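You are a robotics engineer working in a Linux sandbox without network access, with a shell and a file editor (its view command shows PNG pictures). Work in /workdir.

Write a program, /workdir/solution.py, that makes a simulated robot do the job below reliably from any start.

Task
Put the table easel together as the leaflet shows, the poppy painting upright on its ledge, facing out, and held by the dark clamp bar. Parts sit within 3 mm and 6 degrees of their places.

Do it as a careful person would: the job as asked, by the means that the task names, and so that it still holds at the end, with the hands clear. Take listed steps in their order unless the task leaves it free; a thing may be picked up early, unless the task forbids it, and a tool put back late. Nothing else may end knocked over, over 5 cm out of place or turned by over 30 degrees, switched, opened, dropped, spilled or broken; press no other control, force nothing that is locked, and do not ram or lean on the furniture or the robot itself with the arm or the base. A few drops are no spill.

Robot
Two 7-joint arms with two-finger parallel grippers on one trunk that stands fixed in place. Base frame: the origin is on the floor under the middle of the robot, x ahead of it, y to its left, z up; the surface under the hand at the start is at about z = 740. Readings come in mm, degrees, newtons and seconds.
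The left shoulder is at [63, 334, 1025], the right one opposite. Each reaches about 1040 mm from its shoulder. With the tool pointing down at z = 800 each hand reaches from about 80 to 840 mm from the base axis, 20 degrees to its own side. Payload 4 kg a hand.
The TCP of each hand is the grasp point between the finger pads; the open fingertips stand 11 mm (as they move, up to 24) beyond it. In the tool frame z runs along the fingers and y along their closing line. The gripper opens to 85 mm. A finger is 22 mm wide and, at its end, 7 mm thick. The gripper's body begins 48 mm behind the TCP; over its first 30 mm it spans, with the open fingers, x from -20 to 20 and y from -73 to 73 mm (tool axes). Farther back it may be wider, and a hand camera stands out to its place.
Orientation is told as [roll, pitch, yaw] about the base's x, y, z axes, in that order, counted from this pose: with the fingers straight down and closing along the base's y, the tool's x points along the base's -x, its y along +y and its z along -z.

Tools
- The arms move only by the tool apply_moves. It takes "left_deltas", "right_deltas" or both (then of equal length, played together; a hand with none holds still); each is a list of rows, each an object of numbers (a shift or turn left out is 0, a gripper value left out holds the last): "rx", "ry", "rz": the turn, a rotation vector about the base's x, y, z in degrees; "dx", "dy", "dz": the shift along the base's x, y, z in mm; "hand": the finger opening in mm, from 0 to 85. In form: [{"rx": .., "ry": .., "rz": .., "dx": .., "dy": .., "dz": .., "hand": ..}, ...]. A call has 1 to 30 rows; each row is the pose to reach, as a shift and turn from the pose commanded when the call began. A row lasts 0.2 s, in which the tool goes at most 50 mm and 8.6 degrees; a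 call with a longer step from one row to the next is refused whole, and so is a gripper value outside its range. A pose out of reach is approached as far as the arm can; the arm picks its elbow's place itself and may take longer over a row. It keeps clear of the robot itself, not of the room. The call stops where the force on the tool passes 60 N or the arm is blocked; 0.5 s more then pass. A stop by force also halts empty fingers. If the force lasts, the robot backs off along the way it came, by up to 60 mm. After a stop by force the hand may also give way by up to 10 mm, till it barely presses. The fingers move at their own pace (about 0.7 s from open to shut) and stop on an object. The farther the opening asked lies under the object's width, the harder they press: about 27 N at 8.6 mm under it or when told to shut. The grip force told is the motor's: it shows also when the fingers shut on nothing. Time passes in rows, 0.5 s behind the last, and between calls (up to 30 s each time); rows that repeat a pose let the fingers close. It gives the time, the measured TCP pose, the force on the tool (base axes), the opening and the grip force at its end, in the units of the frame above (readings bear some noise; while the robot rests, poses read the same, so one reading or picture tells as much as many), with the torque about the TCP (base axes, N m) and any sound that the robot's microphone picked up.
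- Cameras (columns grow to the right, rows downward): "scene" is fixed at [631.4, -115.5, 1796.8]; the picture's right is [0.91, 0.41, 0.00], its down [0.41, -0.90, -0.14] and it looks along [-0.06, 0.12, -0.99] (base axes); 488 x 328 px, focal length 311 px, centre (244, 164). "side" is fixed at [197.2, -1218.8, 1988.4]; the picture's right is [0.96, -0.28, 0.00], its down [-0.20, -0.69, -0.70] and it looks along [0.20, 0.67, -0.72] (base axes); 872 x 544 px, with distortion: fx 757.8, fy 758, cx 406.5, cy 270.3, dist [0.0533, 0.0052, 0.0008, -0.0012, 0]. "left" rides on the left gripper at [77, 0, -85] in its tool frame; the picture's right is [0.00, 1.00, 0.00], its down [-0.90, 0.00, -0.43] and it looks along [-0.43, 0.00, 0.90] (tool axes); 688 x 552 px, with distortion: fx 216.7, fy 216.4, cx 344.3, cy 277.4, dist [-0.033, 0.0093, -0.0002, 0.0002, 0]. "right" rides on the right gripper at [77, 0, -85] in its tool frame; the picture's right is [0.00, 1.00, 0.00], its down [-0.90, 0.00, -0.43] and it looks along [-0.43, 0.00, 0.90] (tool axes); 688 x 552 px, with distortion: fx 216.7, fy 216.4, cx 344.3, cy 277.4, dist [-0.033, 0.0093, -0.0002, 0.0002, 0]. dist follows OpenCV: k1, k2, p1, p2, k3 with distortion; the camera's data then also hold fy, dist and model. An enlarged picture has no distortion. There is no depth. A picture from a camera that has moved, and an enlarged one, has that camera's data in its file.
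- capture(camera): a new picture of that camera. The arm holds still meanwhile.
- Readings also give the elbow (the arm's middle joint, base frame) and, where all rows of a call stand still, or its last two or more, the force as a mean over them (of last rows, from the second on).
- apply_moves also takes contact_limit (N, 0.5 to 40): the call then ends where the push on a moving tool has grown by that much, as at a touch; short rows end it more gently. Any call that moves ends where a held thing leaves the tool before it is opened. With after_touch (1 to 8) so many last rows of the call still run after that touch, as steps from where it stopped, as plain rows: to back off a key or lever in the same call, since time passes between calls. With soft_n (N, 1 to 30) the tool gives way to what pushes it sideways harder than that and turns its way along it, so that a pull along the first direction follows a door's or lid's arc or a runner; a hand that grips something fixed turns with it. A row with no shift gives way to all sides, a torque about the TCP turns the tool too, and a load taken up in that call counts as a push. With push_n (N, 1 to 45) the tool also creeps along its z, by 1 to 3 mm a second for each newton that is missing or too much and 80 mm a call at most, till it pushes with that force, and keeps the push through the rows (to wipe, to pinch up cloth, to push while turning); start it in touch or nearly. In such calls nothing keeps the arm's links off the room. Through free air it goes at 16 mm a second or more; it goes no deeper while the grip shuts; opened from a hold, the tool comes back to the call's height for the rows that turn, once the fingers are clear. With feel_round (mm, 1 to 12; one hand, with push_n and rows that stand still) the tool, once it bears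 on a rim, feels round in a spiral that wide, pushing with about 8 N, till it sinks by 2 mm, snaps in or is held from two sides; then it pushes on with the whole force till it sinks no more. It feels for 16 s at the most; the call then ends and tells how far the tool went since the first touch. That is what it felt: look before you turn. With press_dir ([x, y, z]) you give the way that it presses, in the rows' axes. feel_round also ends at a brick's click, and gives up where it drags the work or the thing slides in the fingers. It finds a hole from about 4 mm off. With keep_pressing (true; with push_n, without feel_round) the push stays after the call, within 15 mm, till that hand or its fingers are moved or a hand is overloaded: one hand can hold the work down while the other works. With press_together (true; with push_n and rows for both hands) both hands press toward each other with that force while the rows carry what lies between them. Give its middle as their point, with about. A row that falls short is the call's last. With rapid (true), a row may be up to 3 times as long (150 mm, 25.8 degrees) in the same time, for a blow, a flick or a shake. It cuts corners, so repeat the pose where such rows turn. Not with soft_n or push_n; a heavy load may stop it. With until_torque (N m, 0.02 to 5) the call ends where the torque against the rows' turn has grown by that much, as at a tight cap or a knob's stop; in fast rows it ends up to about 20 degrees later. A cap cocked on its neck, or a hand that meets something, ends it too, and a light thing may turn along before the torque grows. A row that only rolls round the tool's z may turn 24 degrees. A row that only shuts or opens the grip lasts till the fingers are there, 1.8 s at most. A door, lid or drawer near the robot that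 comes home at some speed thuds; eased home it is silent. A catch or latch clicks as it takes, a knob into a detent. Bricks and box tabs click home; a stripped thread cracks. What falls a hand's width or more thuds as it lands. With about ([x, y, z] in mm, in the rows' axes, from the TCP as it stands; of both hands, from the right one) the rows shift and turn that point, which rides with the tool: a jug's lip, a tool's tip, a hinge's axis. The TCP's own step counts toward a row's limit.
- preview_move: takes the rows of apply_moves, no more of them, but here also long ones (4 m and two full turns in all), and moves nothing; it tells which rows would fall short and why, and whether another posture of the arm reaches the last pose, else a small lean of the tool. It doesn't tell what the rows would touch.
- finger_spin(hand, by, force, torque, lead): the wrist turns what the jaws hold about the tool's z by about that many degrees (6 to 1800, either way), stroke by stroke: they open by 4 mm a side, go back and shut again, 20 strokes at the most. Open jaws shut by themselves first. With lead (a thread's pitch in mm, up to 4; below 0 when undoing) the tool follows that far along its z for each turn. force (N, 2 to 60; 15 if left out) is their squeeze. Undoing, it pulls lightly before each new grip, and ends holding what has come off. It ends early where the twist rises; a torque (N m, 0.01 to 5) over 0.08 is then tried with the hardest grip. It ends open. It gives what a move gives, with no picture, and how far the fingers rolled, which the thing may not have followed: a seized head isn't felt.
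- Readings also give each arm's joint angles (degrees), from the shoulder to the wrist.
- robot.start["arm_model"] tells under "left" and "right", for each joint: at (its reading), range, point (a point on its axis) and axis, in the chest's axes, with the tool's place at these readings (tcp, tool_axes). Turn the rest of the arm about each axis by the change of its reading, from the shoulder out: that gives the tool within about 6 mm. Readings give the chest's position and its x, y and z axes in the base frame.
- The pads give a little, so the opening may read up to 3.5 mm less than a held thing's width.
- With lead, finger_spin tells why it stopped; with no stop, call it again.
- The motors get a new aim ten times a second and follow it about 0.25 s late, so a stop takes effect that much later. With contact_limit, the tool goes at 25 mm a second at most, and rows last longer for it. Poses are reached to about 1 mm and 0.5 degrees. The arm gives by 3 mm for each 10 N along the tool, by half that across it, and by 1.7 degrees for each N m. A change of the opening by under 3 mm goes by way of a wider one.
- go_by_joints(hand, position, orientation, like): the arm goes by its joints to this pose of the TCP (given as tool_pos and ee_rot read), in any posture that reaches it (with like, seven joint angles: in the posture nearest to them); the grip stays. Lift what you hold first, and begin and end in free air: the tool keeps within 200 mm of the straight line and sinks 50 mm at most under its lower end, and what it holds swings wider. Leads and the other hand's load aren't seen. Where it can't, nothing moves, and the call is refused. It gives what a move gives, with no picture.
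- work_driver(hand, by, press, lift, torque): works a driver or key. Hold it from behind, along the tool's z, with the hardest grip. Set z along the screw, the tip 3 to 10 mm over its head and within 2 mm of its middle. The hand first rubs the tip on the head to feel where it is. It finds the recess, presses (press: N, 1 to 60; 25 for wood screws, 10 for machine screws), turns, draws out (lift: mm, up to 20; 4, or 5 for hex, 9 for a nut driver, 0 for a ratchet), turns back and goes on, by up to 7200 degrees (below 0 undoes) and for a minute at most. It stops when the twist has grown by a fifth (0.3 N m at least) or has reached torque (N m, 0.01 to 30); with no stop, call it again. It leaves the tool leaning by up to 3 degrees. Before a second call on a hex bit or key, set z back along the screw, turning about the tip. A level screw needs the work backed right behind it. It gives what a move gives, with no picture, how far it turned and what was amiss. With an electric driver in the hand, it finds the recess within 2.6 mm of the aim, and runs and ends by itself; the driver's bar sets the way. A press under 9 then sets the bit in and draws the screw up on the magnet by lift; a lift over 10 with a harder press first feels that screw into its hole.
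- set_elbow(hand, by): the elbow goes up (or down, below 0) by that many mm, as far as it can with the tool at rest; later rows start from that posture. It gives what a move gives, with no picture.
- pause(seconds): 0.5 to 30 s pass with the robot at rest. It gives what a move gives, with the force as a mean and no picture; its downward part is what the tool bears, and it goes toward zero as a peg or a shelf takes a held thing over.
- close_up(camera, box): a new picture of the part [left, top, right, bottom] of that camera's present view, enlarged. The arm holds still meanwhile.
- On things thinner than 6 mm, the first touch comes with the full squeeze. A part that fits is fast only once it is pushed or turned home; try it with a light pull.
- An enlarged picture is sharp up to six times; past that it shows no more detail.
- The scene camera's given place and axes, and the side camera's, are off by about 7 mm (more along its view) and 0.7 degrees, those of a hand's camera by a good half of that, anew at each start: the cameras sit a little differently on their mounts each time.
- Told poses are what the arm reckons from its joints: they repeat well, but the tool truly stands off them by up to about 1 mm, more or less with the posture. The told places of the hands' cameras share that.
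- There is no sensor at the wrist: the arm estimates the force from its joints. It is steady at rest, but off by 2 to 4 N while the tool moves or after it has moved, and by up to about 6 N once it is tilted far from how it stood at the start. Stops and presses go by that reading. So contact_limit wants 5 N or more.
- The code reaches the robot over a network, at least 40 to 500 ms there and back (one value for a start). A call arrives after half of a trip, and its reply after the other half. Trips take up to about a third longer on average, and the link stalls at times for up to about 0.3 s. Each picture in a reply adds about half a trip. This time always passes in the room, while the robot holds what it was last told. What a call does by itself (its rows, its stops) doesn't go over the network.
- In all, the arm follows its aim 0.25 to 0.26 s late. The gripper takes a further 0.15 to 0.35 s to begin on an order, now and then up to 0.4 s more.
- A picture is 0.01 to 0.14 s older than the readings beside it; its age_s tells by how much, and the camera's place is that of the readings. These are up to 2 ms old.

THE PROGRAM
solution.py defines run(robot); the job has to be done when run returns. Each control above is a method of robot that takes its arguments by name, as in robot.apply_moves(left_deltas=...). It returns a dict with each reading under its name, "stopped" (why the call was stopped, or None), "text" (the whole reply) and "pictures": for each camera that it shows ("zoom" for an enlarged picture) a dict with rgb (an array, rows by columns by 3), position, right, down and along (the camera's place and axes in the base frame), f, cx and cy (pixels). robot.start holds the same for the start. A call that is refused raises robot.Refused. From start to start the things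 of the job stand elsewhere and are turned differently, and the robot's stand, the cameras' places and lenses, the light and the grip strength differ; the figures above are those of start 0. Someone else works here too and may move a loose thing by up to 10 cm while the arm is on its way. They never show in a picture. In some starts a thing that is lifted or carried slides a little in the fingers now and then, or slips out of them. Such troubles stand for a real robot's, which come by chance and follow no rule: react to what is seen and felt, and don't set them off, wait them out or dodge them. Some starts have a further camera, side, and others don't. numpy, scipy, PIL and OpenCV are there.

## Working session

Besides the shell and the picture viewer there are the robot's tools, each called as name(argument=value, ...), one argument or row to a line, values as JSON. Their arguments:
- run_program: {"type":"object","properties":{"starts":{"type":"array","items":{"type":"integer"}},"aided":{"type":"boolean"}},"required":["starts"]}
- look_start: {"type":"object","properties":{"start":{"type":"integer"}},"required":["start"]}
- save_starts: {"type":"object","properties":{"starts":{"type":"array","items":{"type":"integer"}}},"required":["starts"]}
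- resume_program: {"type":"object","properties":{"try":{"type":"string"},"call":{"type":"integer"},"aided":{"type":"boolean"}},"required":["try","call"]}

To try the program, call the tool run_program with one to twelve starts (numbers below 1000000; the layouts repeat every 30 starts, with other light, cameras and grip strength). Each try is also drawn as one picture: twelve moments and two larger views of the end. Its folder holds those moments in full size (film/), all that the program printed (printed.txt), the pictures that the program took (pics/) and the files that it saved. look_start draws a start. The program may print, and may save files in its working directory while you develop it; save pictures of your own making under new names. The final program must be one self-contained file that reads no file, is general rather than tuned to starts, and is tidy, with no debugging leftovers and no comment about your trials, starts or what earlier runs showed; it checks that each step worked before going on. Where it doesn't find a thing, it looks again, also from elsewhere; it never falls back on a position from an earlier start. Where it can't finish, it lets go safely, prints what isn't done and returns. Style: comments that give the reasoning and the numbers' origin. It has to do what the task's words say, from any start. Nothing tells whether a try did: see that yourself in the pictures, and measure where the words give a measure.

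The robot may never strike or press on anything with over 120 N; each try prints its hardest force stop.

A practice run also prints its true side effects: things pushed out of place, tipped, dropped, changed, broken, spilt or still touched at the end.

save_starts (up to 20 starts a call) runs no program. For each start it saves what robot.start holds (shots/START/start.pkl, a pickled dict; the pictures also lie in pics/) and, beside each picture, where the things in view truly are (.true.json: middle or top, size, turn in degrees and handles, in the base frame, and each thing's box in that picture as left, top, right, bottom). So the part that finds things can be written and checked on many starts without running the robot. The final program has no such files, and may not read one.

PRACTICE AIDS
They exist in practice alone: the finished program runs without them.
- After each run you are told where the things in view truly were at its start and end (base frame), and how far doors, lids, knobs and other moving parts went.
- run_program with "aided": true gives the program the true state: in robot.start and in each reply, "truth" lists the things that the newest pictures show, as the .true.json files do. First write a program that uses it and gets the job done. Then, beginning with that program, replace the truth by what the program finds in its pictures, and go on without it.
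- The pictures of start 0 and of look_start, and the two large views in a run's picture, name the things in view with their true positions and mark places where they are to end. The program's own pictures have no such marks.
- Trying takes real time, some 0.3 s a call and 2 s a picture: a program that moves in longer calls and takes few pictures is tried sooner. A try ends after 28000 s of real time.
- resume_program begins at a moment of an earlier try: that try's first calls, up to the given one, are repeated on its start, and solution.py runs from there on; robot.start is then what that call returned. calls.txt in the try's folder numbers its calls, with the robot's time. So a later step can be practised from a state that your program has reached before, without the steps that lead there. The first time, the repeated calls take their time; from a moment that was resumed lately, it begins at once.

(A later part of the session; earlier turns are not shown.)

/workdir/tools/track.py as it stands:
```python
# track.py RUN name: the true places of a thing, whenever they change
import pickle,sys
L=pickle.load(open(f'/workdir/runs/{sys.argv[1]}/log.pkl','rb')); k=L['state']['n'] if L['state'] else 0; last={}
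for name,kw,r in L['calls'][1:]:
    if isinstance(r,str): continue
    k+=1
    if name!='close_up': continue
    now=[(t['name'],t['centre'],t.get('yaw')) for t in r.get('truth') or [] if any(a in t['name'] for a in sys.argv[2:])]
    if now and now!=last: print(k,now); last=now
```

```bash
cd /workdir && cat src/c_vision.py
```

```text
# ---------------------------------------------------------------------------
# Seeing: shapes are fitted to the edges in the hand cameras' pictures
# ---------------------------------------------------------------------------

MOUNT_DOUBT = [4] * 3 + [0.8] * 3  # how far a camera sits off its told place
POSTURE_DOUBT = [0.3] * 3 + [0.07] * 3  # how far the arm's reckoning changes from posture to posture

# What is known of a thing beforehand: its pose, with six deviations (own axes) about a pivot.
# A rider goes along with the first thing of a fit, and its deviations are its play on that.
Guess = collections.namedtuple("Guess", "shape pose doubt pivot rider", defaults=[False])
# What the pictures say: its pose, the share of its outline that they bear out, and the samples in view.
Sighting = collections.namedtuple("Sighting", "pose support samples")
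SEEN = 0.68  # a true fit has this share of its outline borne out, a chance one less
SURE = 0.93  # with this share there is no need to look for a better one
SCATTER = (qmc.Halton(6, scramble=False).random(1000) - 0.5) * 3.5  # evenly spread, with a deviation of 1


def best_of(sightings):
    return max(filter(None, sightings), key=lambda sighting: sighting.support, default=None)


class View:
    """One picture by a hand's camera; blockers are the hands' (shape, pose) when it was taken."""

    def __init__(self, picture, hand, blockers):
        self.f, self.centre = picture["f"], np.array([picture["cx"], picture["cy"]]) - 0.5
        rgb = np.asarray(picture["rgb"])
        if "dist" in picture:
            ideal = np.array([[self.f, 0, self.centre[0]], [0, self.f, self.centre[1]], [0, 0, 1]])
            lens = ideal.copy()
            lens[1, 1] = picture["fy"]
            rgb = cv2.undistort(rgb, lens, np.asarray(picture["dist"], float), None, ideal)
        self.rgb = cv2.GaussianBlur(rgb.astype(np.float32), (0, 0), 0.7)
        self.size = np.array(rgb.shape[1::-1])
        # The camera's axes are told more finely than the tool's angles.
        axes = Rotation.from_matrix(np.c_[picture["right"], picture["down"], picture["along"]]).as_matrix()
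        self.tool = pose(axes @ MOUNT[:3, :3].T, hand.at[:3, 3])
        self.hand, self.blockers, self.jitter = hand, blockers, np.zeros(6)
        self.place()

    def place(self):
        self.camera = moved(self.tool @ self.hand.mount, self.jitter)

    def project(self, points):
        """Pixel positions and depths."""
        local = apply(inv(self.camera), points)
        return local[..., :2] / np.maximum(local[..., 2:], 1) * self.f + self.centre, local[..., 2]

    def contains(self, pixels, depth):
        return (depth > 30) & ((pixels > 4) & (pixels < self.size - 5)).all(-1)

    def colours(self, pixels):
        return cv2.remap(self.rgb, pixels.astype(np.float32), None, cv2.INTER_LINEAR, borderMode=cv2.BORDER_REPLICATE)


def visible_edges(view, shape, T, others):
    """The edge samples that should show: their numbers, their places on the shape, and which are outlines."""
    eye = apply(inv(T), view.camera[:3, 3])
    sight = unit(eye - shape.points)
    facing1, facing2 = (sight * shape.normal1).sum(1), (sight * shape.normal2).sum(1)
    bend = (shape.normal1 * shape.normal2).sum(1)
    outline = facing1 * facing2 <= 0
    crease = (np.minimum(facing1, facing2) > 0.12) & (bend < 0.6)
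    which = np.nonzero(np.where(shape.is_rim, facing1 > 0.25, outline | crease)
                       & (np.abs((sight * shape.tangents).sum(1)) < 0.985)
                       & view.contains(*view.project(apply(T, shape.points))))[0]
    which = which[~shape.hides(shape.points[which], eye, -0.15)]
    for things, grown in ((others, -0.15), (view.blockers, 1.0)):
        for other, O in things:
            rel = inv(O) @ T
            which = which[~other.hides(apply(rel, shape.points[which]), apply(rel, eye), grown)]
    # A rounded edge shows inside the sharp one: at the tangent if an outline, else mid-way round.
    middle = (shape.normal1 + shape.normal2)[which]
    across = unit(np.cross(sight[which], shape.tangents[which]))
    across *= np.sign((across * middle).sum(1, keepdims=True))
    out = np.where(outline[which, None], across, unit(middle))
    points = shape.points[which] + shape.rounding[which, None] * (out - middle / (1 + bend[which, None]))
    return which, points, (outline | shape.is_rim)[which]


class Trace:
    """A shape's edges in one view, with the colour steps found across each, within reach mm."""

    def __init__(self, view, shape, T, others, reach):
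        self.view = view
        which, self.points, self.outline = visible_edges(view, shape, T, others)
        if not len(which):
            return
        pixels, depth = view.project(apply(T, self.points))
        along = unit(view.project(apply(T, self.points + shape.tangents[which]))[0] - pixels)
        self.normal = along[:, ::-1] * (1, -1)
        self.scale = view.f / depth  # pixels a mm
        span = int(np.clip(reach * np.median(self.scale), 3, 90)) + 2
        steps = np.arange(-span, span + 1)
        line = pixels[:, None] + steps[:, None] * self.normal[:, None]
        profile = sum(view.colours(line + k * along[:, None]) for k in (-1.5, 0, 1.5)) / 3
        slope = np.linalg.norm(profile[:, 2:] - profile[:, :-2], axis=2) / 2
        before, here, after = slope[:, :-2], slope[:, 1:-1], slope[:, 2:]
        # Steps count by contrast, so that edges in the shade weigh as much as lit ones.
        contrast = here / (profile[:, 2:-2].mean(2) + 60)
        peaks = np.where((here >= before) & (here > after), contrast, 0)
        best = np.argsort(-peaks, axis=1)[:, :5]
        fine = steps[2:-2] + 0.5 * (before - after) / np.minimum(before - 2 * here + after, -1e-6)
        self.found = np.take_along_axis(fine, best, 1) + (pixels * self.normal).sum(1, keepdims=True)
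        self.strength = np.clip((np.take_along_axis(peaks, best, 1) - 0.02) / 0.06, 0, 1)
        # The samples of one edge share their errors: a long edge counts by the root of its length.
        edge = shape.edge[which]
        self.weight = np.where(self.outline, 1.0, 0.25) / np.sqrt(np.bincount(edge)[edge])

    def match(self, T, width):
        """Each sample's best step: how far off it is (pixels) and how well it agrees (0 to 1)."""
        pixels, _ = self.view.project(apply(T, self.points))
        miss = self.found - (pixels * self.normal).sum(1, keepdims=True)
        agree = self.strength / (1 + (miss / np.hypot(width * self.scale, 1.0)[:, None]) ** 2) ** 2
        best = agree.argmax(1)[:, None]
        return np.take_along_axis(miss, best, 1)[:, 0], np.take_along_axis(agree, best, 1)[:, 0]

    def equations(self, T, pivot, width):
        """Weighted slopes and misses, for small moves of the thing, of this view and of the camera on its mount."""
        camera, tool_axes = self.view.camera, self.view.tool[:3, :3]
        miss, agree = self.match(T, width)
        points = apply(T, self.points)
        local = apply(inv(camera), points)
        slope = np.c_[self.normal, -(self.normal * local[:, :2]).sum(1) / local[:, 2]]
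        slope = slope * self.scale[:, None] @ camera[:3, :3].T  # pixels a mm, base axes
        spin, sway = (np.radians(np.cross(arm, slope)) for arm in (points - apply(T, pivot), camera[:3, 3] - points))
        weight = np.sqrt(self.weight * agree) / np.hypot(0.7, 0.3 * width * self.scale)
        return np.c_[slope, spin, -slope, sway, -slope @ tool_axes, sway @ tool_axes] * weight[:, None], miss * weight


def belief(miss, doubt, axes=np.eye(3), slopes=np.eye(6)):
    """Weighted slopes and misses that draw a pose to where it is believed to be."""
    weights = np.kron(np.eye(2), axes.T) / np.asarray(doubt, float)[:, None]
    return weights @ slopes, weights @ miss


def beliefs(guesses, poses):
    """For each guess: which poses it bears on, and its equations."""
    for i, (guess, T) in enumerate(zip(guesses, poses)):
        believed, drag = guess.pose @ shift(*guess.pivot), np.eye(6) * guess.rider
        if guess.rider:
            believed = poses[0] @ inv(guesses[0].pose) @ believed
            drag[:3, 3:] = np.radians(np.cross(np.eye(3), believed[:3, 3] - apply(poses[0], guesses[0].pivot))).T
        miss = gap(T @ shift(*guess.pivot), believed)
        yield [i, 0], belief(miss, guess.doubt, believed[:3, :3], np.c_[np.eye(6), -drag])


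def least_squares(terms, count):
    """Small moves for so many poses, from terms that each give some poses' numbers and their equations."""
    H, b = np.zeros((6 * count, 6 * count)), np.zeros(6 * count)
    for numbers, (slopes, misses) in terms:
        index = (6 * np.array(numbers)[:, None] + np.arange(6)).ravel()
        slopes = slopes[:, :len(index)]
        np.add.at(H, np.ix_(index, index), slopes.T @ slopes)
        np.add.at(b, index, slopes.T @ misses)
    return np.linalg.solve(H, b).reshape(-1, 6)


def fit(views, guesses, others, reach, calibrated=()):
    """Fits the guessed things, up to reach mm off, to the views; others only hide them.

    Robust least squares over the things' poses, a small shift of each view and the camera
    mounts of the hands that are to be calibrated. Gives a Sighting for each guess.
    """
    poses = [guess.pose for guess in guesses]
    number = {each: len(guesses) + k for k, each in enumerate([*views, *calibrated])}
    for width in [w for w in (16, 8, 4, 2) if w <= reach] + [1.0, 0.5]:
        placed = [(guess.shape, T) for guess, T in zip(guesses, poses)]
        traces = [(i, Trace(view, *placed[i], others + placed[:i] + placed[i + 1:], 1.5 * width + 0.5))
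                  for i in range(len(guesses)) for view in views]
        traces = [(i, trace) for i, trace in traces if len(trace.points)]
        for _ in range(4):
            terms = list(beliefs(guesses, poses))
            terms += [([number[view]], belief(-view.jitter, POSTURE_DOUBT)) for view in views]
            terms += [([number[hand]], belief(gap(hand.mount, MOUNT), MOUNT_DOUBT)) for hand in calibrated]
            terms += [([i] + [number[each] for each in (trace.view, trace.view.hand) if each in number],
                       trace.equations(poses[i], guesses[i].pivot, width)) for i, trace in traces]
            step = least_squares(terms, len(guesses) + len(number))
            poses = [moved(T @ shift(*guess.pivot), g) @ inv(shift(*guess.pivot))
                     for guess, T, g in zip(guesses, poses, step)]
            for hand in calibrated:
                hand.mount = moved(hand.mount, step[number[hand]])
            for view in views:
                view.jitter = view.jitter + step[number[view]]
                view.place()
    sightings = []
    for i, T in enumerate(poses):
        borne_out, total, samples = 0.0, 1e-9, 0
        for trace in (trace for k, trace in traces if k == i):
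            weight = trace.weight * trace.outline
            borne_out += weight @ (trace.match(T, 1.0)[1] > 0.2)
            total, samples = total + weight.sum(), samples + trace.outline.sum()
        sightings.append(Sighting(T, borne_out / total, samples))
    DEV.fitted(views, guesses, others, sightings, None)  #DEV
    for view in views:
        view.jitter = np.zeros(6)
        view.place()
    return sightings


def edge_maps(view, blur, known):
    """For eight directions of an edge's normal: how strong a colour step lies within blur pixels.

    Steps that the known things account for are left out.
    """
    explained = np.zeros(view.rgb.shape[:2], np.uint8)
    for shape, T in known:
        which, points, _ = visible_edges(view, shape, T, [thing for thing in known if thing[1] is not T])
        ends = [view.project(apply(T, points + way * shape.tangents[which]))[0] for way in (-2, 2)]
        cv2.polylines(explained, np.stack(ends, 1).round().astype(np.int32), False, 1, 3)
    dx, dy = (cv2.Sobel(view.rgb, cv2.CV_32F, *order, scale=1 / 8) for order in ((1, 0), (0, 1)))
    light = view.rgb.mean(2) + 60
    maps = []
    for angle in np.arange(8) * np.pi / 8:
        across = np.linalg.norm(dx * np.cos(angle) + dy * np.sin(angle), axis=2)
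        along = np.linalg.norm(dy * np.cos(angle) - dx * np.sin(angle), axis=2)
        strength = np.clip(((across - 1.5 * along) / light - 0.02) / 0.08, 0, 1).astype(np.float32)
        strength[explained > 0] = 0
        spread = cv2.dilate(strength, cv2.getStructuringElement(cv2.MORPH_ELLIPSE, (2 * int(blur / 2) + 1,) * 2))
        maps.append(cv2.GaussianBlur(spread, (0, 0), blur / 2))
    return np.array(maps)


def edge_score(view, maps, points, tangents):
    """How well rows of edge samples fall on the maps' steps; out of view they count as chance would."""
    pixels, depth = view.project(points)
    ahead = view.project(points + tangents)[0] - pixels
    way = np.round(np.arctan2(ahead[..., 0], -ahead[..., 1]) * 8 / np.pi).astype(int) % 8
    cell = np.clip(pixels.round().astype(int), 0, view.size - 1)
    return np.where(view.contains(pixels, depth), maps[way, cell[..., 1], cell[..., 0]], 0.15).mean(-1)


def likeliest(views, shape, expected, candidates, known, count=3):
    """Coarse search among poses in which a shape shows much the same edges as in the expected one."""
    candidates, scores = np.array(candidates), np.zeros(len(candidates))
    axes, places = candidates[:, :3, :3].transpose(0, 2, 1), candidates[:, None, :3, 3]
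    for view in views:
        which, _, outline = visible_edges(view, shape, expected, known)
        which = which[outline][::max(1, outline.sum() // 80)]
        if len(which) > 10:
            depth = np.median(view.project(apply(expected, shape.points[which]))[1])
            maps = edge_maps(view, max(1.5, 1.5 * view.f / depth), known)
            scores += edge_score(view, maps, shape.points[which] @ axes + places, shape.tangents[which] @ axes)
    corners, found = shape.corners @ axes + places, []
    for _ in range(count):
        best = scores.argmax()
        found.append(candidates[best])
        scores[np.linalg.norm(corners - corners[best], axis=2).max(1) < 4] = -1
    return found


def locate(views, guess, others, candidates=()):
    """The best sighting of one thing. A fit may lock onto neighbouring edges, so a poor one is begun anew.

    That is with a wider reach, and from the likeliest of many poses: within the guess's doubt, and those given.
    """
    first = fit(views, [guess], others, 4)[0]
    if first.support > SURE or first.samples < 20:
        return first
    about = guess.pose @ shift(*guess.pivot)
    spread = [about @ moved(np.eye(4), g) @ inv(shift(*guess.pivot)) for g in SCATTER * guess.doubt]
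    starts = likeliest(views, guess.shape, guess.pose, spread + list(candidates), others)
    second = best_of(fit(views, [guess], others, 16)
                     + [fit(views, [guess._replace(pose=T)], others, 2)[0] for T in starts])
    return second if second.support > first.support + 0.03 else first  # these may stray: they must do clearly better


def wooden(rgb):
    """Wood, even dark or overexposed, is a quarter redder than blue; the table and the board are not."""
    return rgb[..., 0] > 1.22 * rgb[..., 2] + 4


def likely_poses(views, shape, stance, area, known, count):
    """Coarse search for a shape that rests on one side (stance) in a level area (its corners), at any yaw.

    Compares the edges of its upper faces with the first view's on a grid; the best places then
    slide along that view's rays, and all the views choose their height.
    """
    upward = np.maximum(shape.normal1 @ stance[2, :3], shape.normal2 @ stance[2, :3])
    sideways = np.minimum(shape.normal1 @ stance[2, :3], shape.normal2 @ stance[2, :3])
    # The painting is so thin that its whole outline shows, and its slate edge hardly stands out from the board.
    which = np.nonzero((upward > 0.1) & (sideways < 0.1) | (shape is PAINTING) & (shape.points[:, 0] < -4.9))[0]
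    which = which[::max(1, len(which) // 60)]
    corners = apply(stance, shape.corners)
    low, high = corners.min(0), corners.max(0)
    top = np.r_[(low + high)[:2] / 2, high[2]]
    points, tangents = apply(stance, shape.points[which]) - top, shape.tangents[which] @ stance[:3, :3].T
    pitch = np.clip(shape.radius / 20, 2.5, 10)
    maps = [edge_maps(view, max(1.5, 0.8 * pitch * view.f / view.project(area.mean(0))[1]), known) for view in views]

    def score(v, spots, yaw):
        return edge_score(views[v], maps[v], spots[:, None] + apply(turn(z=yaw), points), apply(turn(z=yaw), tangents))

    xs, ys = (np.arange(area[:, k].min(), area[:, k].max(), pitch) for k in (0, 1))
    spots = np.array([(x, y, area[0, 2] + high[2] - low[2]) for x in xs for y in ys])
    spots = spots[views[0].contains(*views[0].project(spots))]
    if shape is not PAINTING:
        columns, rows = views[0].project(spots)[0].round().astype(int).T
        spots = spots[wooden(views[0].rgb[rows, columns])]
    if not len(spots):
        return []
    yaws = np.arange(0, 360, 5 if shape.radius > 50 else 15)
    scores = np.array([score(0, spots, yaw) for yaw in yaws])
    found = []
    while len(found) < 6 * count and scores.max() > 0.15:
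        y, s = np.unravel_index(scores.argmax(), scores.shape)
        scores[np.ix_(np.abs((yaws - yaws[y] + 180) % 360 - 180) <= 2 * yaws[1],
                      np.linalg.norm(spots - spots[s], axis=1) < 2.5 * pitch)] = 0
        ray = views[0].camera[:3, 3] - spots[s]
        rises = np.arange(-12, 41, 3.0)
        slid = spots[s] + rises[:, None] * ray / ray[2]
        joint = np.mean([score(v, slid, yaws[y]) for v in range(len(views))], 0) - np.abs(rises) / 1000
        found.append((joint.max(), shift(*slid[joint.argmax()]) @ turn(z=yaws[y]) @ shift(*-top) @ stance))
    return [T for _, T in sorted(found, key=lambda entry: -entry[0])[:count]]
```

```bash
cd /workdir && export OMP_NUM_THREADS=1; python3 tools/track.py 050_start146 base peg ledge painting | awk '$1>=265 || 1' | tail -70; cat runs/050_start146/printed.txt | tail -30
```

```text
6 [('easel peg', [465.0, 116.0, 755.0], -164.0), ('easel peg', [465.0, 14.0, 755.0], -164.0), ('easel ledge', [551.0, 354.0, 770.0], 90.0), ('poppy painting', [615.0, -175.0, 808.0], -90.0), ('easel base', [575.0, 65.0, 767.0], -90.0)]
65 [('easel peg', [465.0, 116.0, 755.0], -164.0), ('easel peg', [465.0, 14.0, 755.0], -164.0), ('easel ledge', [551.0, 354.0, 770.0], 91.0), ('poppy painting', [615.0, -175.0, 808.0], -90.0), ('easel base', [575.0, 65.0, 767.0], -90.0)]
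75 [('easel peg', [465.0, 116.0, 755.0], -164.0), ('easel peg', [465.0, 14.0, 755.0], -164.0), ('easel ledge', [551.0, 354.0, 770.0], 90.0), ('poppy painting', [615.0, -175.0, 808.0], -90.0), ('easel base', [575.0, 65.0, 767.0], -90.0)]
132 [('easel peg', [577.0, 165.0, 814.0], -174.0), ('easel peg', [465.0, 14.0, 755.0], -164.0), ('easel ledge', [551.0, 354.0, 770.0], 90.0), ('poppy painting', [615.0, -175.0, 808.0], -90.0), ('easel base', [575.0, 65.0, 767.0], -90.0)]
136 [('easel peg', [576.0, 156.0, 814.0], -180.0), ('easel peg', [465.0, 14.0, 755.0], -164.0), ('easel ledge', [551.0, 354.0, 770.0], 90.0), ('poppy painting', [615.0, -175.0, 808.0], -90.0), ('easel base', [575.0, 65.0, 767.0], -90.0)]
138 [('easel peg', [576.0, 156.0, 815.0], -180.0), ('easel peg', [465.0, 14.0, 755.0], -164.0), ('easel ledge', [551.0, 354.0, 770.0], 90.0), ('poppy painting', [615.0, -175.0, 808.0], -90.0), ('easel base', [575.0, 65.0, 767.0], -90.0)]
144 [('easel peg', [576.0, 131.0, 814.0], -180.0), ('easel peg', [465.0, 14.0, 755.0], -164.0), ('easel ledge', [551.0, 354.0, 770.0], 90.0), ('poppy painting', [615.0, -175.0, 808.0], -90.0), ('easel base', [575.0, 64.0, 767.0], -90.0)]
151 [('easel peg', [576.0, 132.0, 814.0], 174.0), ('easel peg', [465.0, 14.0, 755.0], -164.0), ('easel ledge', [551.0, 354.0, 770.0], 90.0), ('poppy painting', [615.0, -175.0, 808.0], -90.0), ('easel base', [576.0, 65.0, 767.0], -90.0)]
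172 [('easel peg', [576.0, 132.0, 814.0], 174.0), ('easel peg', [576.0, -35.0, 815.0], -1.0), ('easel ledge', [551.0, 354.0, 770.0], 90.0), ('poppy painting', [615.0, -175.0, 808.0], -90.0), ('easel base', [576.0, 64.0, 767.0], -90.0)]
176 [('easel peg', [576.0, 132.0, 814.0], 174.0), ('easel peg', [575.0, -27.0, 814.0], 1.0), ('easel ledge', [551.0, 354.0, 770.0], 90.0), ('poppy painting', [615.0, -175.0, 808.0], -90.0), ('easel base', [576.0, 64.0, 767.0], -90.0)]
184 [('easel peg', [576.0, 132.0, 814.0], 173.0), ('easel peg', [576.0, -2.0, 814.0], -1.0), ('easel ledge', [551.0, 354.0, 770.0], 90.0), ('poppy painting', [615.0, -175.0, 808.0], -90.0), ('easel base', [576.0, 65.0, 767.0], -90.0)]
185 [('easel peg', [576.0, 132.0, 814.0], 173.0), ('easel peg', [575.0, -2.0, 814.0], -1.0), ('easel ledge', [551.0, 354.0, 770.0], 90.0), ('poppy painting', [615.0, -175.0, 808.0], -90.0), ('easel base', [576.0, 65.0, 767.0], -90.0)]
191 [('easel peg', [577.0, 132.0, 814.0], 171.0), ('easel peg', [576.0, -3.0, 814.0], 14.0), ('easel ledge', [551.0, 354.0, 770.0], 90.0), ('poppy painting', [615.0, -175.0, 808.0], -90.0), ('easel base', [576.0, 64.0, 767.0], -90.0)]
214 [('easel peg', [577.0, 132.0, 814.0], 170.0), ('easel peg', [576.0, -3.0, 814.0], 14.0), ('easel ledge', [552.0, 373.0, 770.0], 90.0), ('poppy painting', [615.0, -175.0, 808.0], -90.0)]
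223 [('easel peg', [577.0, 132.0, 814.0], 170.0), ('easel peg', [576.0, -3.0, 814.0], 14.0), ('easel ledge', [552.0, 373.0, 770.0], 90.0), ('poppy painting', [615.0, -175.0, 808.0], -90.0), ('easel base', [576.0, 64.0, 767.0], -90.0)]
235 [('easel peg', [577.0, 132.0, 814.0], 169.0), ('easel peg', [576.0, -3.0, 814.0], 14.0), ('easel ledge', [511.0, 365.0, 770.0], 90.0), ('poppy painting', [615.0, -175.0, 808.0], -90.0)]
241 [('easel peg', [577.0, 132.0, 814.0], 169.0), ('easel peg', [576.0, -3.0, 814.0], 14.0), ('easel ledge', [511.0, 365.0, 770.0], 90.0), ('poppy painting', [615.0, -175.0, 808.0], -90.0), ('easel base', [576.0, 64.0, 767.0], -90.0)]
251 [('easel peg', [577.0, 132.0, 814.0], 168.0), ('easel peg', [576.0, -3.0, 814.0], 14.0), ('easel ledge', [562.0, 64.0, 1054.0], -90.0), ('poppy painting', [615.0, -175.0, 808.0], -90.0), ('easel base', [576.0, 64.0, 767.0], -90.0)]
255 [('easel peg', [577.0, 132.0, 814.0], 168.0), ('easel peg', [576.0, -3.0, 814.0], 14.0), ('easel ledge', [561.0, 64.0, 1030.0], -90.0), ('poppy painting', [615.0, -175.0, 808.0], -90.0), ('easel base', [576.0, 64.0, 767.0], -90.0)]
264 [('easel peg', [577.0, 132.0, 813.0], 158.0), ('easel peg', [576.0, -3.0, 814.0], 14.0), ('easel ledge', [561.0, 65.0, 834.0], -90.0), ('poppy painting', [615.0, -175.0, 808.0], -90.0), ('easel base', [576.0, 64.0, 767.0], -90.0)]
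269 [('easel peg', [576.0, 132.0, 813.0], 162.0), ('easel peg', [576.0, -3.0, 814.0], 14.0), ('easel ledge', [560.0, 65.0, 834.0], -90.0), ('poppy painting', [615.0, -175.0, 808.0], -90.0), ('easel base', [576.0, 64.0, 767.0], -90.0)]
288 [('easel peg', [576.0, 132.0, 813.0], 163.0), ('easel peg', [576.0, -3.0, 814.0], 14.0), ('easel ledge', [560.0, 65.0, 834.0], -90.0), ('poppy painting', [485.0, 65.0, 912.0], -90.0), ('easel base', [576.0, 64.0, 767.0], -90.0)]
292 [('easel peg', [576.0, 132.0, 813.0], 164.0), ('easel peg', [576.0, -4.0, 813.0], 14.0), ('easel ledge', [560.0, 64.0, 834.0], -90.0), ('poppy painting', [541.0, 65.0, 904.0], -87.0), ('easel base', [576.0, 64.0, 767.0], -90.0)]
293 [('easel peg', [576.0, 132.0, 813.0], 164.0), ('easel peg', [576.0, -4.0, 813.0], 14.0), ('easel ledge', [560.0, 64.0, 834.0], -90.0), ('poppy painting', [540.0, 65.0, 904.0], -87.0), ('easel base', [576.0, 64.0, 767.0], -90.0)]
300 [('easel peg', [577.0, 133.0, 813.0], 164.0), ('easel peg', [577.0, -4.0, 813.0], 15.0), ('easel ledge', [561.0, 64.0, 834.0], -90.0), ('poppy painting', [535.0, 61.0, 878.0], -89.0), ('easel base', [576.0, 64.0, 767.0], -90.0)]
302 [('easel peg', [577.0, 133.0, 813.0], 164.0), ('easel peg', [577.0, -4.0, 813.0], 14.0), ('easel ledge', [561.0, 64.0, 834.0], -90.0), ('poppy painting', [535.0, 61.0, 878.0], -89.0), ('easel base', [576.0, 64.0, 767.0], -90.0)]
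306 [('easel peg', [576.0, 133.0, 813.0], 165.0), ('easel peg', [576.0, -4.0, 813.0], 13.0), ('easel ledge', [560.0, 64.0, 834.0], -90.0), ('poppy painting', [480.0, 58.0, 767.0], -89.0), ('easel base', [576.0, 64.0, 767.0], -90.0)]
351 [('easel peg', [590.0, 230.0, 755.0], 160.0), ('easel peg', [580.0, -9.0, 814.0], 16.0), ('easel ledge', [561.0, 60.0, 830.0], -88.0), ('poppy painting', [489.0, 66.0, 926.0], -91.0), ('easel base', [577.0, 60.0, 767.0], -88.0)]
355 [('easel peg', [590.0, 230.0, 755.0], 160.0), ('easel peg', [580.0, -9.0, 814.0], 16.0), ('easel ledge', [561.0, 60.0, 830.0], -88.0), ('poppy painting', [549.0, 60.0, 904.0], -88.0), ('easel base', [577.0, 60.0, 767.0], -88.0)]
356 [('easel peg', [590.0, 230.0, 755.0], 160.0), ('easel peg', [580.0, -9.0, 814.0], 16.0), ('easel ledge', [561.0, 60.0, 830.0], -88.0), ('poppy painting', [549.0, 60.0, 905.0], -88.0), ('easel base', [577.0, 60.0, 767.0], -88.0)]
361 [('easel peg', [590.0, 230.0, 755.0], 160.0), ('easel peg', [580.0, -10.0, 813.0], 19.0), ('easel ledge', [561.0, 60.0, 829.0], -88.0), ('poppy painting', [549.0, 60.0, 893.0], -87.0), ('easel base', [577.0, 60.0, 767.0], -88.0)]
363 [('easel peg', [590.0, 230.0, 755.0], 160.0), ('easel peg', [580.0, -10.0, 813.0], 19.0), ('easel ledge', [561.0, 60.0, 829.0], -88.0), ('poppy painting', [550.0, 60.0, 893.0], -87.0), ('easel base', [577.0, 60.0, 767.0], -88.0)]
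366 [('easel peg', [590.0, 230.0, 755.0], 160.0), ('easel peg', [580.0, -10.0, 813.0], 19.0), ('easel ledge', [561.0, 60.0, 829.0], -88.0), ('poppy painting', [550.0, 62.0, 889.0], -87.0), ('easel base', [577.0, 60.0, 767.0], -88.0)]
The ledge: it had to be set down otherwise first.
The ledge: it had to be set down otherwise first.
The painting: it isn't home.
The painting: it isn't home.
The ledge: there is no way to take it.
The end: no way to take it
cpu 240 real 1596
```

```bash
cd /workdir && sed -n 270,356p runs/050_start146/calls.txt | cut -c1-200; ls runs/050_start146 runs/050_start146/film; grep -n "" runs/050_start146/dev.txt | tail -90 | cut -c1-220
```

```text
270 502.9 s close_up
271 506.1 s preview_move
272 508.7 s apply_moves
273 508.8 s close_up
274 509.4 s preview_move
275 512.4 s apply_moves
276 514.0 s apply_moves
277 516.2 s preview_move
278 518.8 s apply_moves
279 518.9 s close_up
280 521.0 s apply_moves
281 523.8 s apply_moves
282 525.6 s apply_moves
283 527.8 s apply_moves
284 528.1 s preview_move
285 534.5 s apply_moves
286 535.3 s preview_move
287 539.3 s apply_moves
288 539.4 s close_up
289 539.5 s close_up
290 539.7 s close_up
291 545.9 s apply_moves
292 546.0 s close_up
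293 546.1 s close_up
294 546.3 s close_up
295 551.4 s apply_moves
296 553.4 s apply_moves
297 554.6 s apply_moves
298 555.8 s apply_moves
299 556.6 s apply_moves
300 556.7 s close_up
301 556.8 s close_up
302 557.0 s close_up
303 562.0 s apply_moves
304 564.1 s apply_moves
305 566.3 s apply_moves
306 566.4 s close_up
307 566.6 s close_up
308 569.5 s preview_move
309 572.5 s apply_moves
310 574.1 s preview_move
311 577.6 s apply_moves
312 577.7 s close_up
313 579.0 s preview_move
314 583.3 s apply_moves
315 583.4 s close_up
316 584.0 s preview_move
317 588.3 s apply_moves
318 590.3 s apply_moves
319 592.0 s preview_move
320 595.2 s apply_moves
321 595.3 s close_up
322 596.8 s preview_move
323 601.2 s apply_moves
324 601.3 s close_up
325 610.1 s preview_move
326 613.3 s apply_moves
327 613.7 s preview_move
328 618.9 s apply_moves
329 619.0 s close_up
330 619.4 s preview_move
331 621.6 s apply_moves
332 621.7 s close_up
333 644.9 s preview_move
334 648.3 s apply_moves
335 648.4 s close_up
336 649.1 s preview_move
337 652.7 s apply_moves
338 658.6 s preview_move
339 662.2 s apply_moves
340 664.8 s apply_moves
341 666.8 s apply_moves
342 668.6 s apply_moves
343 671.8 s apply_moves
344 673.0 s apply_moves
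345 675.2 s apply_moves
346 675.5 s preview_move
347 682.2 s apply_moves
348 685.0 s apply_moves
349 685.8 s preview_move
350 688.8 s apply_moves
351 688.9 s close_up
352 689.0 s close_up
353 689.2 s close_up
354 694.0 s apply_moves
355 694.1 s close_up
356 694.3 s close_up
runs/050_start146:
calls.txt
dev.txt
film
film.png
log.pkl
pics
printed.txt
solution.py
states.pkl

runs/050_start146/film:
00_0s.png
01_30s.png
02_56s.png
03_111s.png
04_163s.png
05_209s.png
06_260s.png
07_326s.png
08_406s.png
09_506s.png
10_645s.png
11_775s.png
465:   #334 t=648.3 r apply [305.8, -19.3, 867.0] [7.0, 0.0, -90.2] F [0.0, -1.5, 0.8] o 85.3 0.0 J [51, 23, -5, 115, 13, 38, 22] 
466:front painting [479.88  57.35 766.42] [-7.09 90.03 -6.05] (0.97, 248) err [-0.12 -0.65 -0.58]
467:poppies 0.3198213672277568 70.34049409237379
468:   #337 t=652.7 r apply [442.1, -404.8, 1087.1] [0.3, -0.1, -134.8] F [-1.9, 0.8, -0.5] o 85.3 0.1 J [2, 10, 16, 87, -2, 82, 59] 
469:   #339 t=662.2 r apply [481.4, -48.8, 842.9] [-54.9, -0.2, -179.1] F [-0.5, 0.8, 2.0] o 38.2 0.2 J [3, 47, 0, 110, -77, 56, 62] 
470:scoop right 15 24 2 (array([  0.  , -99.15,  60.  ]), array([-0.01,  0.82, -0.57]))
471:   #340 t=664.8 r apply [481.2, -48.8, 798.2] [-54.9, -0.3, -179.1] F [-0.4, 1.0, 1.4] o 38.2 0.0 J [2, 53, -1, 110, -80, 55, 69] {'contact_limit': 10}
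472:   #341 t=666.8 r apply [481.2, -24.3, 794.1] [-54.9, -0.3, -179.1] F [-0.3, -0.5, -1.1] o 38.2 0.2 J [5, 53, -2, 109, -83, 53, 69] 
473:   #342 t=668.6 r apply [481.2, -25.0, 794.2] [-55.4, -0.2, -179.4] F [-1.3, -0.8, 1.1] o 17.6 20.8 J [4, 54, -2, 109, -83, 53, 69] 
474:   #343 t=671.8 r apply [481.6, -23.9, 871.5] [-55.1, -0.3, -179.3] F [-0.6, 1.7, -5.2] o 10.1 20.5 J [5, 43, -1, 110, -77, 55, 57] 
475:   #344 t=673.0 r apply [481.6, -24.4, 871.3] [-55.1, -0.3, -179.4] F [-0.7, 1.0, -4.6] o 10.1 20.8 J [5, 43, -1, 110, -77, 55, 57] 
476:   #345 t=675.2 r apply [481.0, -24.7, 916.2] [-55.1, -0.2, -179.4] F [-0.3, 0.3, -4.9] o 10.1 20.4 J [7, 37, 0, 109, -74, 58, 50] 
477:   #347 t=682.2 r apply [487.3, -35.3, 1117.7] [-89.9, 80.6, 179.9] F [-0.6, 3.2, -0.4] o 10.1 21.1 J [-6, 35, -6, 108, -86, 87, 134] 
478:   #348 t=685.0 r apply [487.4, -35.5, 932.4] [-89.2, 80.6, -179.5] F [-0.5, 2.6, 0.4] o 10.1 20.8 J [-5, 59, -5, 108, -86, 86, 158] 
479:   #350 t=688.8 l apply [404.5, 171.0, 898.0] [16.7, -0.1, -155.1] F [1.8, 3.5, 1.2] o 85.3 0.0 J [18, 15, 5, 123, -26, 33, -17] 
480:  moved [ 1.48 -2.86 -0.01 -0.12  0.01  2.72] base [576.91  60.5  766.63] [-0.12  0.01  2.58] (0.96, 84) err [-0.09  0.5  -0.37]
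481:  moved [-1.41 -2.7  -0.13 -0.25 -0.6   3.29] post [572.81 121.15 880.5 ] [-0.25 -0.6   3.15] (0.98, 107) err [-0.19  0.15 -0.5 ]
482:  moved [ 4.29 -2.65  0.11 -0.27 -0.66  2.96] post [578.07   1.23 880.74] [-0.27 -0.66  2.82] (0.98, 93) err [ 0.07 -0.77 -0.26]
483:  moved [ 1.43 -3.38 -4.26 -3.19  0.39  2.6 ] ledge [560.63  60.06 829.4 ] [-3.15 -2.8   2.54] (0.97, 545) err [-0.37  0.06 -0.6 ]
484:  moved [ 0.01  0.34 -0.29 -0.    0.01  0.1 ] painting [488.14  65.33 925.81] [-4.49  9.43 -0.93] (0.99, 238) err [-0.86 -0.67 -0.19]
485:  rel [-61.34   1.57  37.4   -4.55   0.38  -3.04]
486:   #354 t=694.0 r apply [553.1, -41.2, 903.1] [-116.1, 80.1, 157.1] F [-1.2, 2.3, -0.8] o 10.1 20.7 J [-6, 69, -6, 89, -83, 91, 149] 
487:  moved [-0.35 -0.5   0.01 -0.02 -0.01 -0.04] base [576.55  60.01 766.64] [-0.14 -0.01  2.54] (0.83, 197) err [-0.45  0.01 -0.36]
488:  moved [-0.34 -0.3  -0.01 -0.16 -0.18  0.44] post [573.47 120.73 880.5 ] [-0.28 -0.17  3.02] (1.0, 29) err [ 0.47 -0.27 -0.5 ]
489:  moved [-0.42 -0.48  0.03 -0.02 -0.48 -0.36] post [578.13   0.37 880.78] [-0.15 -0.47  2.22] (1.0, 29) err [ 0.13 -1.63 -0.22]
490:  moved [-0.02 -0.52 -0.15 -0.14  0.56 -0.23] ledge [560.75  59.64 829.4 ] [-3.28 -2.23  2.33] (0.94, 479) err [-0.25 -0.36 -0.6 ]
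491:  moved [-0.26  0.28  0.11  0.12  0.19  0.05] painting [548.65  59.52 904.51] [-0.6   8.9   2.36] (1.0, 273) err [-0.35 -0.48 -0.49]
492:  rel [-0.36 -0.12 15.62 -0.4  -0.34  0.13]
493:   #358 t=697.0 r apply [554.1, -41.4, 891.9] [-117.7, 79.5, 155.1] F [-0.6, 3.6, 0.2] o 10.1 20.6 J [-5, 71, -5, 88, -83, 91, 150] 
494:  peck 0 [0. 0. 0.] [ 0.95  0.26 -4.59  0.1   0.09 -0.29]
495:   #359 t=698.2 r apply [554.2, -41.6, 891.0] [-119.1, 79.5, 153.8] F [-1.9, 1.9, 8.2] o 10.1 20.5 J [-5, 71, -5, 88, -83, 91, 150] {'contact_limit': 10}
496:   #360 t=699.7 r apply [554.2, -41.3, 891.1] [-120.1, 79.5, 152.9] F [-0.4, 3.7, 2.6] o 10.1 21.4 J [-5, 71, -5, 88, -83, 91, 150] {'contact_limit': 5} stopped in row 3 (right hand): the force on the tool changed by
497:  moved [ 0.1  -0.09  0.01  0.   -0.04  0.  ] base [576.64  59.92 766.65] [-0.14 -0.04  2.54] (0.82, 196) err [-0.36 -0.08 -0.35]
498:  moved [ 0.08  0.03  0.01 -0.05 -0.42  0.29] post [573.02 120.36 880.5 ] [-0.2  -0.42  2.83] (1.0, 34) err [ 0.02 -0.64 -0.5 ]
499:  moved [ 0.11 -0.07  0.01  0.   -0.65 -0.37] post [577.84   0.28 880.79] [-0.15 -0.65  2.16] (1.0, 28) err [-0.16 -0.72 -0.21]
500:  moved [-0.02 -0.29  0.14  0.27 -0.7   0.08] ledge [560.57  59.26 829.35] [-3.02 -2.94  2.38] (0.89, 486) err [-0.43 -0.74  0.35]
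501:  moved [-0.08  0.18  0.01  0.05  0.12  0.05] painting [549.37  59.35 893.25] [-0.47  9.18  2.78] (0.97, 286) err [-0.63 -0.65  0.25]
502:  rel [ 0.24  0.22  4.73 -0.25  0.17  0.5 ]
503:   #364 t=702.3 r apply [554.2, -41.5, 890.6] [-119.9, 79.5, 153.0] F [-1.4, 1.3, -0.4] o 20.5 0.0 J [-5, 72, -5, 88, -83, 91, 150] 
504:   #365 t=704.5 r apply [557.4, -101.3, 884.9] [-119.9, 79.5, 153.0] F [-0.7, 3.8, 0.0] o 20.5 0.1 J [-11, 73, -3, 85, -78, 96, 149] 
505:  moved [ 0.15  0.3  -0.03  0.03 -0.06 -0.03] base [576.78  60.21 766.62] [-0.1  -0.1   2.51] (0.81, 170) err [-0.22  0.21 -0.38]
506:  moved [ 0.15  0.45 -0.03 -0.06 -0.37  0.49] post [573.2  120.7  880.47] [-0.2  -0.42  3.03] (1.0, 68) err [ 0.2  -0.3  -0.53]
507:  moved [ 0.03  0.4  -0.58 -0.07 -0.64 -0.8 ] post [577.81   0.82 880.2 ] [-0.22 -0.68  1.74] (0.94, 132) err [-0.19 -0.18 -0.8 ]
508:  moved [ 0.02  0.51  0.47 -0.22 -0.83  0.11] ledge [560.4   59.79 829.58] [-3.25 -3.76  2.47] (0.97, 385) err [-0.6  -0.21  0.58]
509:  moved [ 0.02  0.13  0.34 -0.14 -0.03  0.16] painting [549.54  61.38 888.97] [-3.15  9.44  2.38] (0.99, 171) err [-0.46 -0.62 -0.03]
510:INSPECT painting 367 (array([ 0.38, -1.01,  0.65, -2.96,  0.24,  0.25]), np.False_)
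511:The painting: it isn't home.
512:   #369 t=708.6 l apply [442.3, 404.4, 1086.9] [-0.2, 0.1, -135.2] F [1.2, 0.3, 1.8] o 85.3 0.1 J [6, 10, 21, 87, -3, 82, -29] 
513:   #371 t=713.9 r apply [450.4, -156.5, 950.2] [-41.8, 0.1, 170.0] F [-0.2, -0.1, 0.4] o 20.5 0.1 J [13, 21, 24, 118, -62, 60, 40] 
514:   #374 t=719.0 r apply [371.8, 35.6, 1042.0] [-17.0, 0.1, 120.1] F [-0.2, 0.6, 0.5] o 20.5 0.1 J [102, 21, 67, 96, -19, 59, -91] 
515:   #377 t=723.4 r apply [442.1, -405.2, 1086.9] [0.1, -0.1, 134.8] F [-1.2, 1.3, -1.5] o 20.5 0.1 J [40, 18, 70, 88, -17, 85, -14] 
516:   #378 t=725.2 r apply [442.0, -405.2, 1086.9] [0.1, -0.1, 134.8] F [-1.3, 1.1, -1.4] o 85.3 0.1 J [40, 18, 70, 88, -17, 85, -14] 
517:   #380 t=729.0 l apply [450.8, 276.1, 950.4] [41.7, 0.2, -169.9] F [2.2, 1.4, 1.7] o 85.3 0.0 J [-22, 23, 1, 113, -46, 64, 42] 
518:   #383 t=734.8 l apply [372.4, 82.9, 1042.6] [16.7, 0.0, -120.1] F [0.2, 0.2, 0.2] o 85.3 0.1 J [23, 2, -17, 107, 4, 53, -103] 
519:  moved [-0.25 -0.07  0.04 -0.18 -0.02 -0.01] base [576.94  59.76 766.68] [-0.18 -0.02  2.36] (0.96, 822) err [-0.06 -0.24 -0.32]
520:  moved [-0.17  0.14  0.14 -0.5  -0.79  0.02] post [572.75 120.97 880.76] [-0.51 -0.78  2.39] (0.96, 326) err [-0.25 -0.03 -0.24]
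521:  moved [-0.27  0.15  0.24 -0.56 -0.78  0.09] post [577.63   1.22 880.86] [-0.57 -0.77  2.45] (0.92, 273) err [-0.37  0.22 -0.14]
522:  moved [-0.51  0.22 -0.33 -0.13  0.09  0.07] ledge [560.43  59.51 829.32] [-3.28 -3.56  2.41] (0.83, 910) err [-0.57 -0.49  0.32]
523:  moved [-0.09 -0.08 -0.26 -0.04  0.02 -0.02] painting [549.47  61.09 888.93] [-3.46  9.1   2.3 ] (0.92, 849) err [-0.53 -0.91 -0.07]
524:INSPECT painting 384 (array([ 0.63, -1.36,  0.75, -3.28,  0.22,  0.24]), np.False_)
525:  moved [-0.02  0.01  0.05 -0.18 -0.02 -0.  ] base [576.92  59.77 766.69] [-0.18 -0.01  2.35] (0.96, 824) err [-0.08 -0.23 -0.31]
526:  moved [ 0.05  0.22  0.16 -0.5  -0.79 -0.03] post [572.75 120.98 880.78] [-0.51 -0.78  2.33] (0.96, 325) err [-0.25 -0.02 -0.22]
527:  moved [-0.05  0.23  0.27 -0.56 -0.77  0.08] post [577.62   1.24 880.89] [-0.58 -0.76  2.43] (0.91, 273) err [-0.38  0.24 -0.11]
528:  moved [-0.04  0.23 -0.16 -0.18 -0.02 -0.  ] peg [574.52 127.27 813.42] [-2.68  1.08  2.23] (0.0, 0) err [ -15.48 -102.73   58.42]
529:  moved [-0.04  0.23  0.27 -0.18 -0.02 -0.  ] peg [580.07  -7.64 813.82] [  -0.13    4.17 -176.07] (0.0, 0) err [0.07 2.36 0.82]
530:  moved [-0.05  0.25  0.07 -0.18 -0.01 -0.  ] ledge [560.41  59.54 829.36] [-3.28 -3.56  2.41] (0.84, 910) err [-0.59 -0.46  0.36]
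531:CHECK [('left post', np.True_, True, 0.3, 1.0), ('right post', np.True_, True, 0.0, 1.0), ('left peg', None, True, -0.2, 1.2), ('right peg', None, True, 1.3, 1.8), ('ledge', np.True_, False, -4.5, 7.9)]
532:CHECKPOINT 384 cpu 229
533:   #386 t=743.1 l apply [442.2, 404.6, 1086.8] [-0.4, 0.1, -135.2] F [1.3, 1.1, 1.1] o 85.3 0.0 J [-2, 10, 10, 87, -1, 82, -31] 
534:The ledge: there is no way to take it.
535:   #388 t=747.6 r apply [450.8, -157.5, 950.7] [-42.1, 0.1, 170.0] F [-1.3, -0.5, 0.2] o 85.3 0.0 J [25, 24, 41, 119, -65, 67, 44] 
536:   #391 t=752.8 r apply [371.8, 35.0, 1042.5] [-16.9, 0.2, 120.0] F [-0.6, -1.1, -0.1] o 85.3 0.2 J [108, 35, 91, 96, -40, 69, -73] 
537:   #394 t=757.0 r apply [442.3, -405.6, 1087.1] [0.0, 0.2, 134.7] F [-1.8, 1.6, -1.0] o 85.3 0.1 J [42, 20, 76, 88, -19, 86, -11] 
538:   #396 t=761.1 l apply [451.0, 274.7, 950.5] [41.5, 0.1, -170.0] F [2.5, 1.7, 1.4] o 85.3 0.0 J [-31, 24, -11, 112, -42, 60, 37] 
539:   #399 t=766.7 l apply [372.0, 82.3, 1042.1] [16.8, 0.1, -120.3] F [1.2, 1.8, 1.7] o 85.3 0.1 J [25, 2, -16, 107, 4, 53, -103] 
540:  moved [-0.22 -0.03  0.05 -0.18 -0.02 -0.02] base [576.92  59.66 766.69] [-0.18 -0.01  2.34] (0.97, 832) err [-0.08 -0.34 -0.31]
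541:  moved [-0.07  0.2   0.26 -0.51 -0.81 -0.12] post [572.78 120.94 880.87] [-0.53 -0.8   2.24] (0.96, 327) err [-0.22 -0.06 -0.13]
542:  moved [-0.26  0.19  0.25 -0.55 -0.76 -0.01] post [577.64   1.12 880.87] [-0.57 -0.75  2.35] (0.91, 274) err [-0.36  0.12 -0.13]
543:  moved [ 0.51 -0.26 -1.6  -1.12 -1.51 -0.07] ledge [560.53  59.48 830.14] [-3.32  0.6   2.19] (0.73, 995) err [-0.47 -0.52  1.14]
544:INSPECT ledge 400 (array([-0.14, -1.22, -4.89, -3.15,  0.55, -0.11]), np.False_)
545:  moved [ 0.03 -0.03  0.05 -0.19 -0.01  0.02] base [576.95  59.63 766.68] [-0.19 -0.01  2.37] (0.97, 827) err [-0.05 -0.37 -0.32]
546:  moved [ 0.1   0.2   0.24 -0.51 -0.79 -0.08] post [572.79 120.91 880.86] [-0.53 -0.78  2.26] (0.96, 326) err [-0.21 -0.09 -0.14]
547:  moved [ 0.05  0.18  0.24 -0.55 -0.77  0.08] post [577.69   1.06 880.86] [-0.57 -0.76  2.42] (0.91, 275) err [-0.31  0.06 -0.14]
548:  moved [-0.01  0.18 -0.17 -0.19 -0.01  0.02] peg [574.54 127.13 813.41] [-2.69  1.08  2.24] (0.0, 0) err [ -15.46 -102.87   58.41]
549:  moved [ 0.04  0.19  0.27 -0.19 -0.01  0.02] peg [580.12  -7.78 813.81] [  -0.14    4.16 -176.06] (0.0, 0) err [0.12 2.22 0.81]
550:CHECK [('left post', np.True_, True, 0.4, 1.0), ('right post', np.True_, True, -0.0, 1.0), ('left peg', None, True, -0.2, 1.2), ('right peg', None, True, 1.3, 1.7)]
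551:CHECKPOINT 400 cpu 239
552:   #402 t=775.3 l apply [442.3, 404.2, 1087.2] [-0.3, 0.0, -135.1] F [1.1, 1.6, 0.8] o 85.3 0.0 J [-4, 10, 7, 87, -1, 82, -32] 
553:The end: no way to take it
554:cpu 240 real 1596
```

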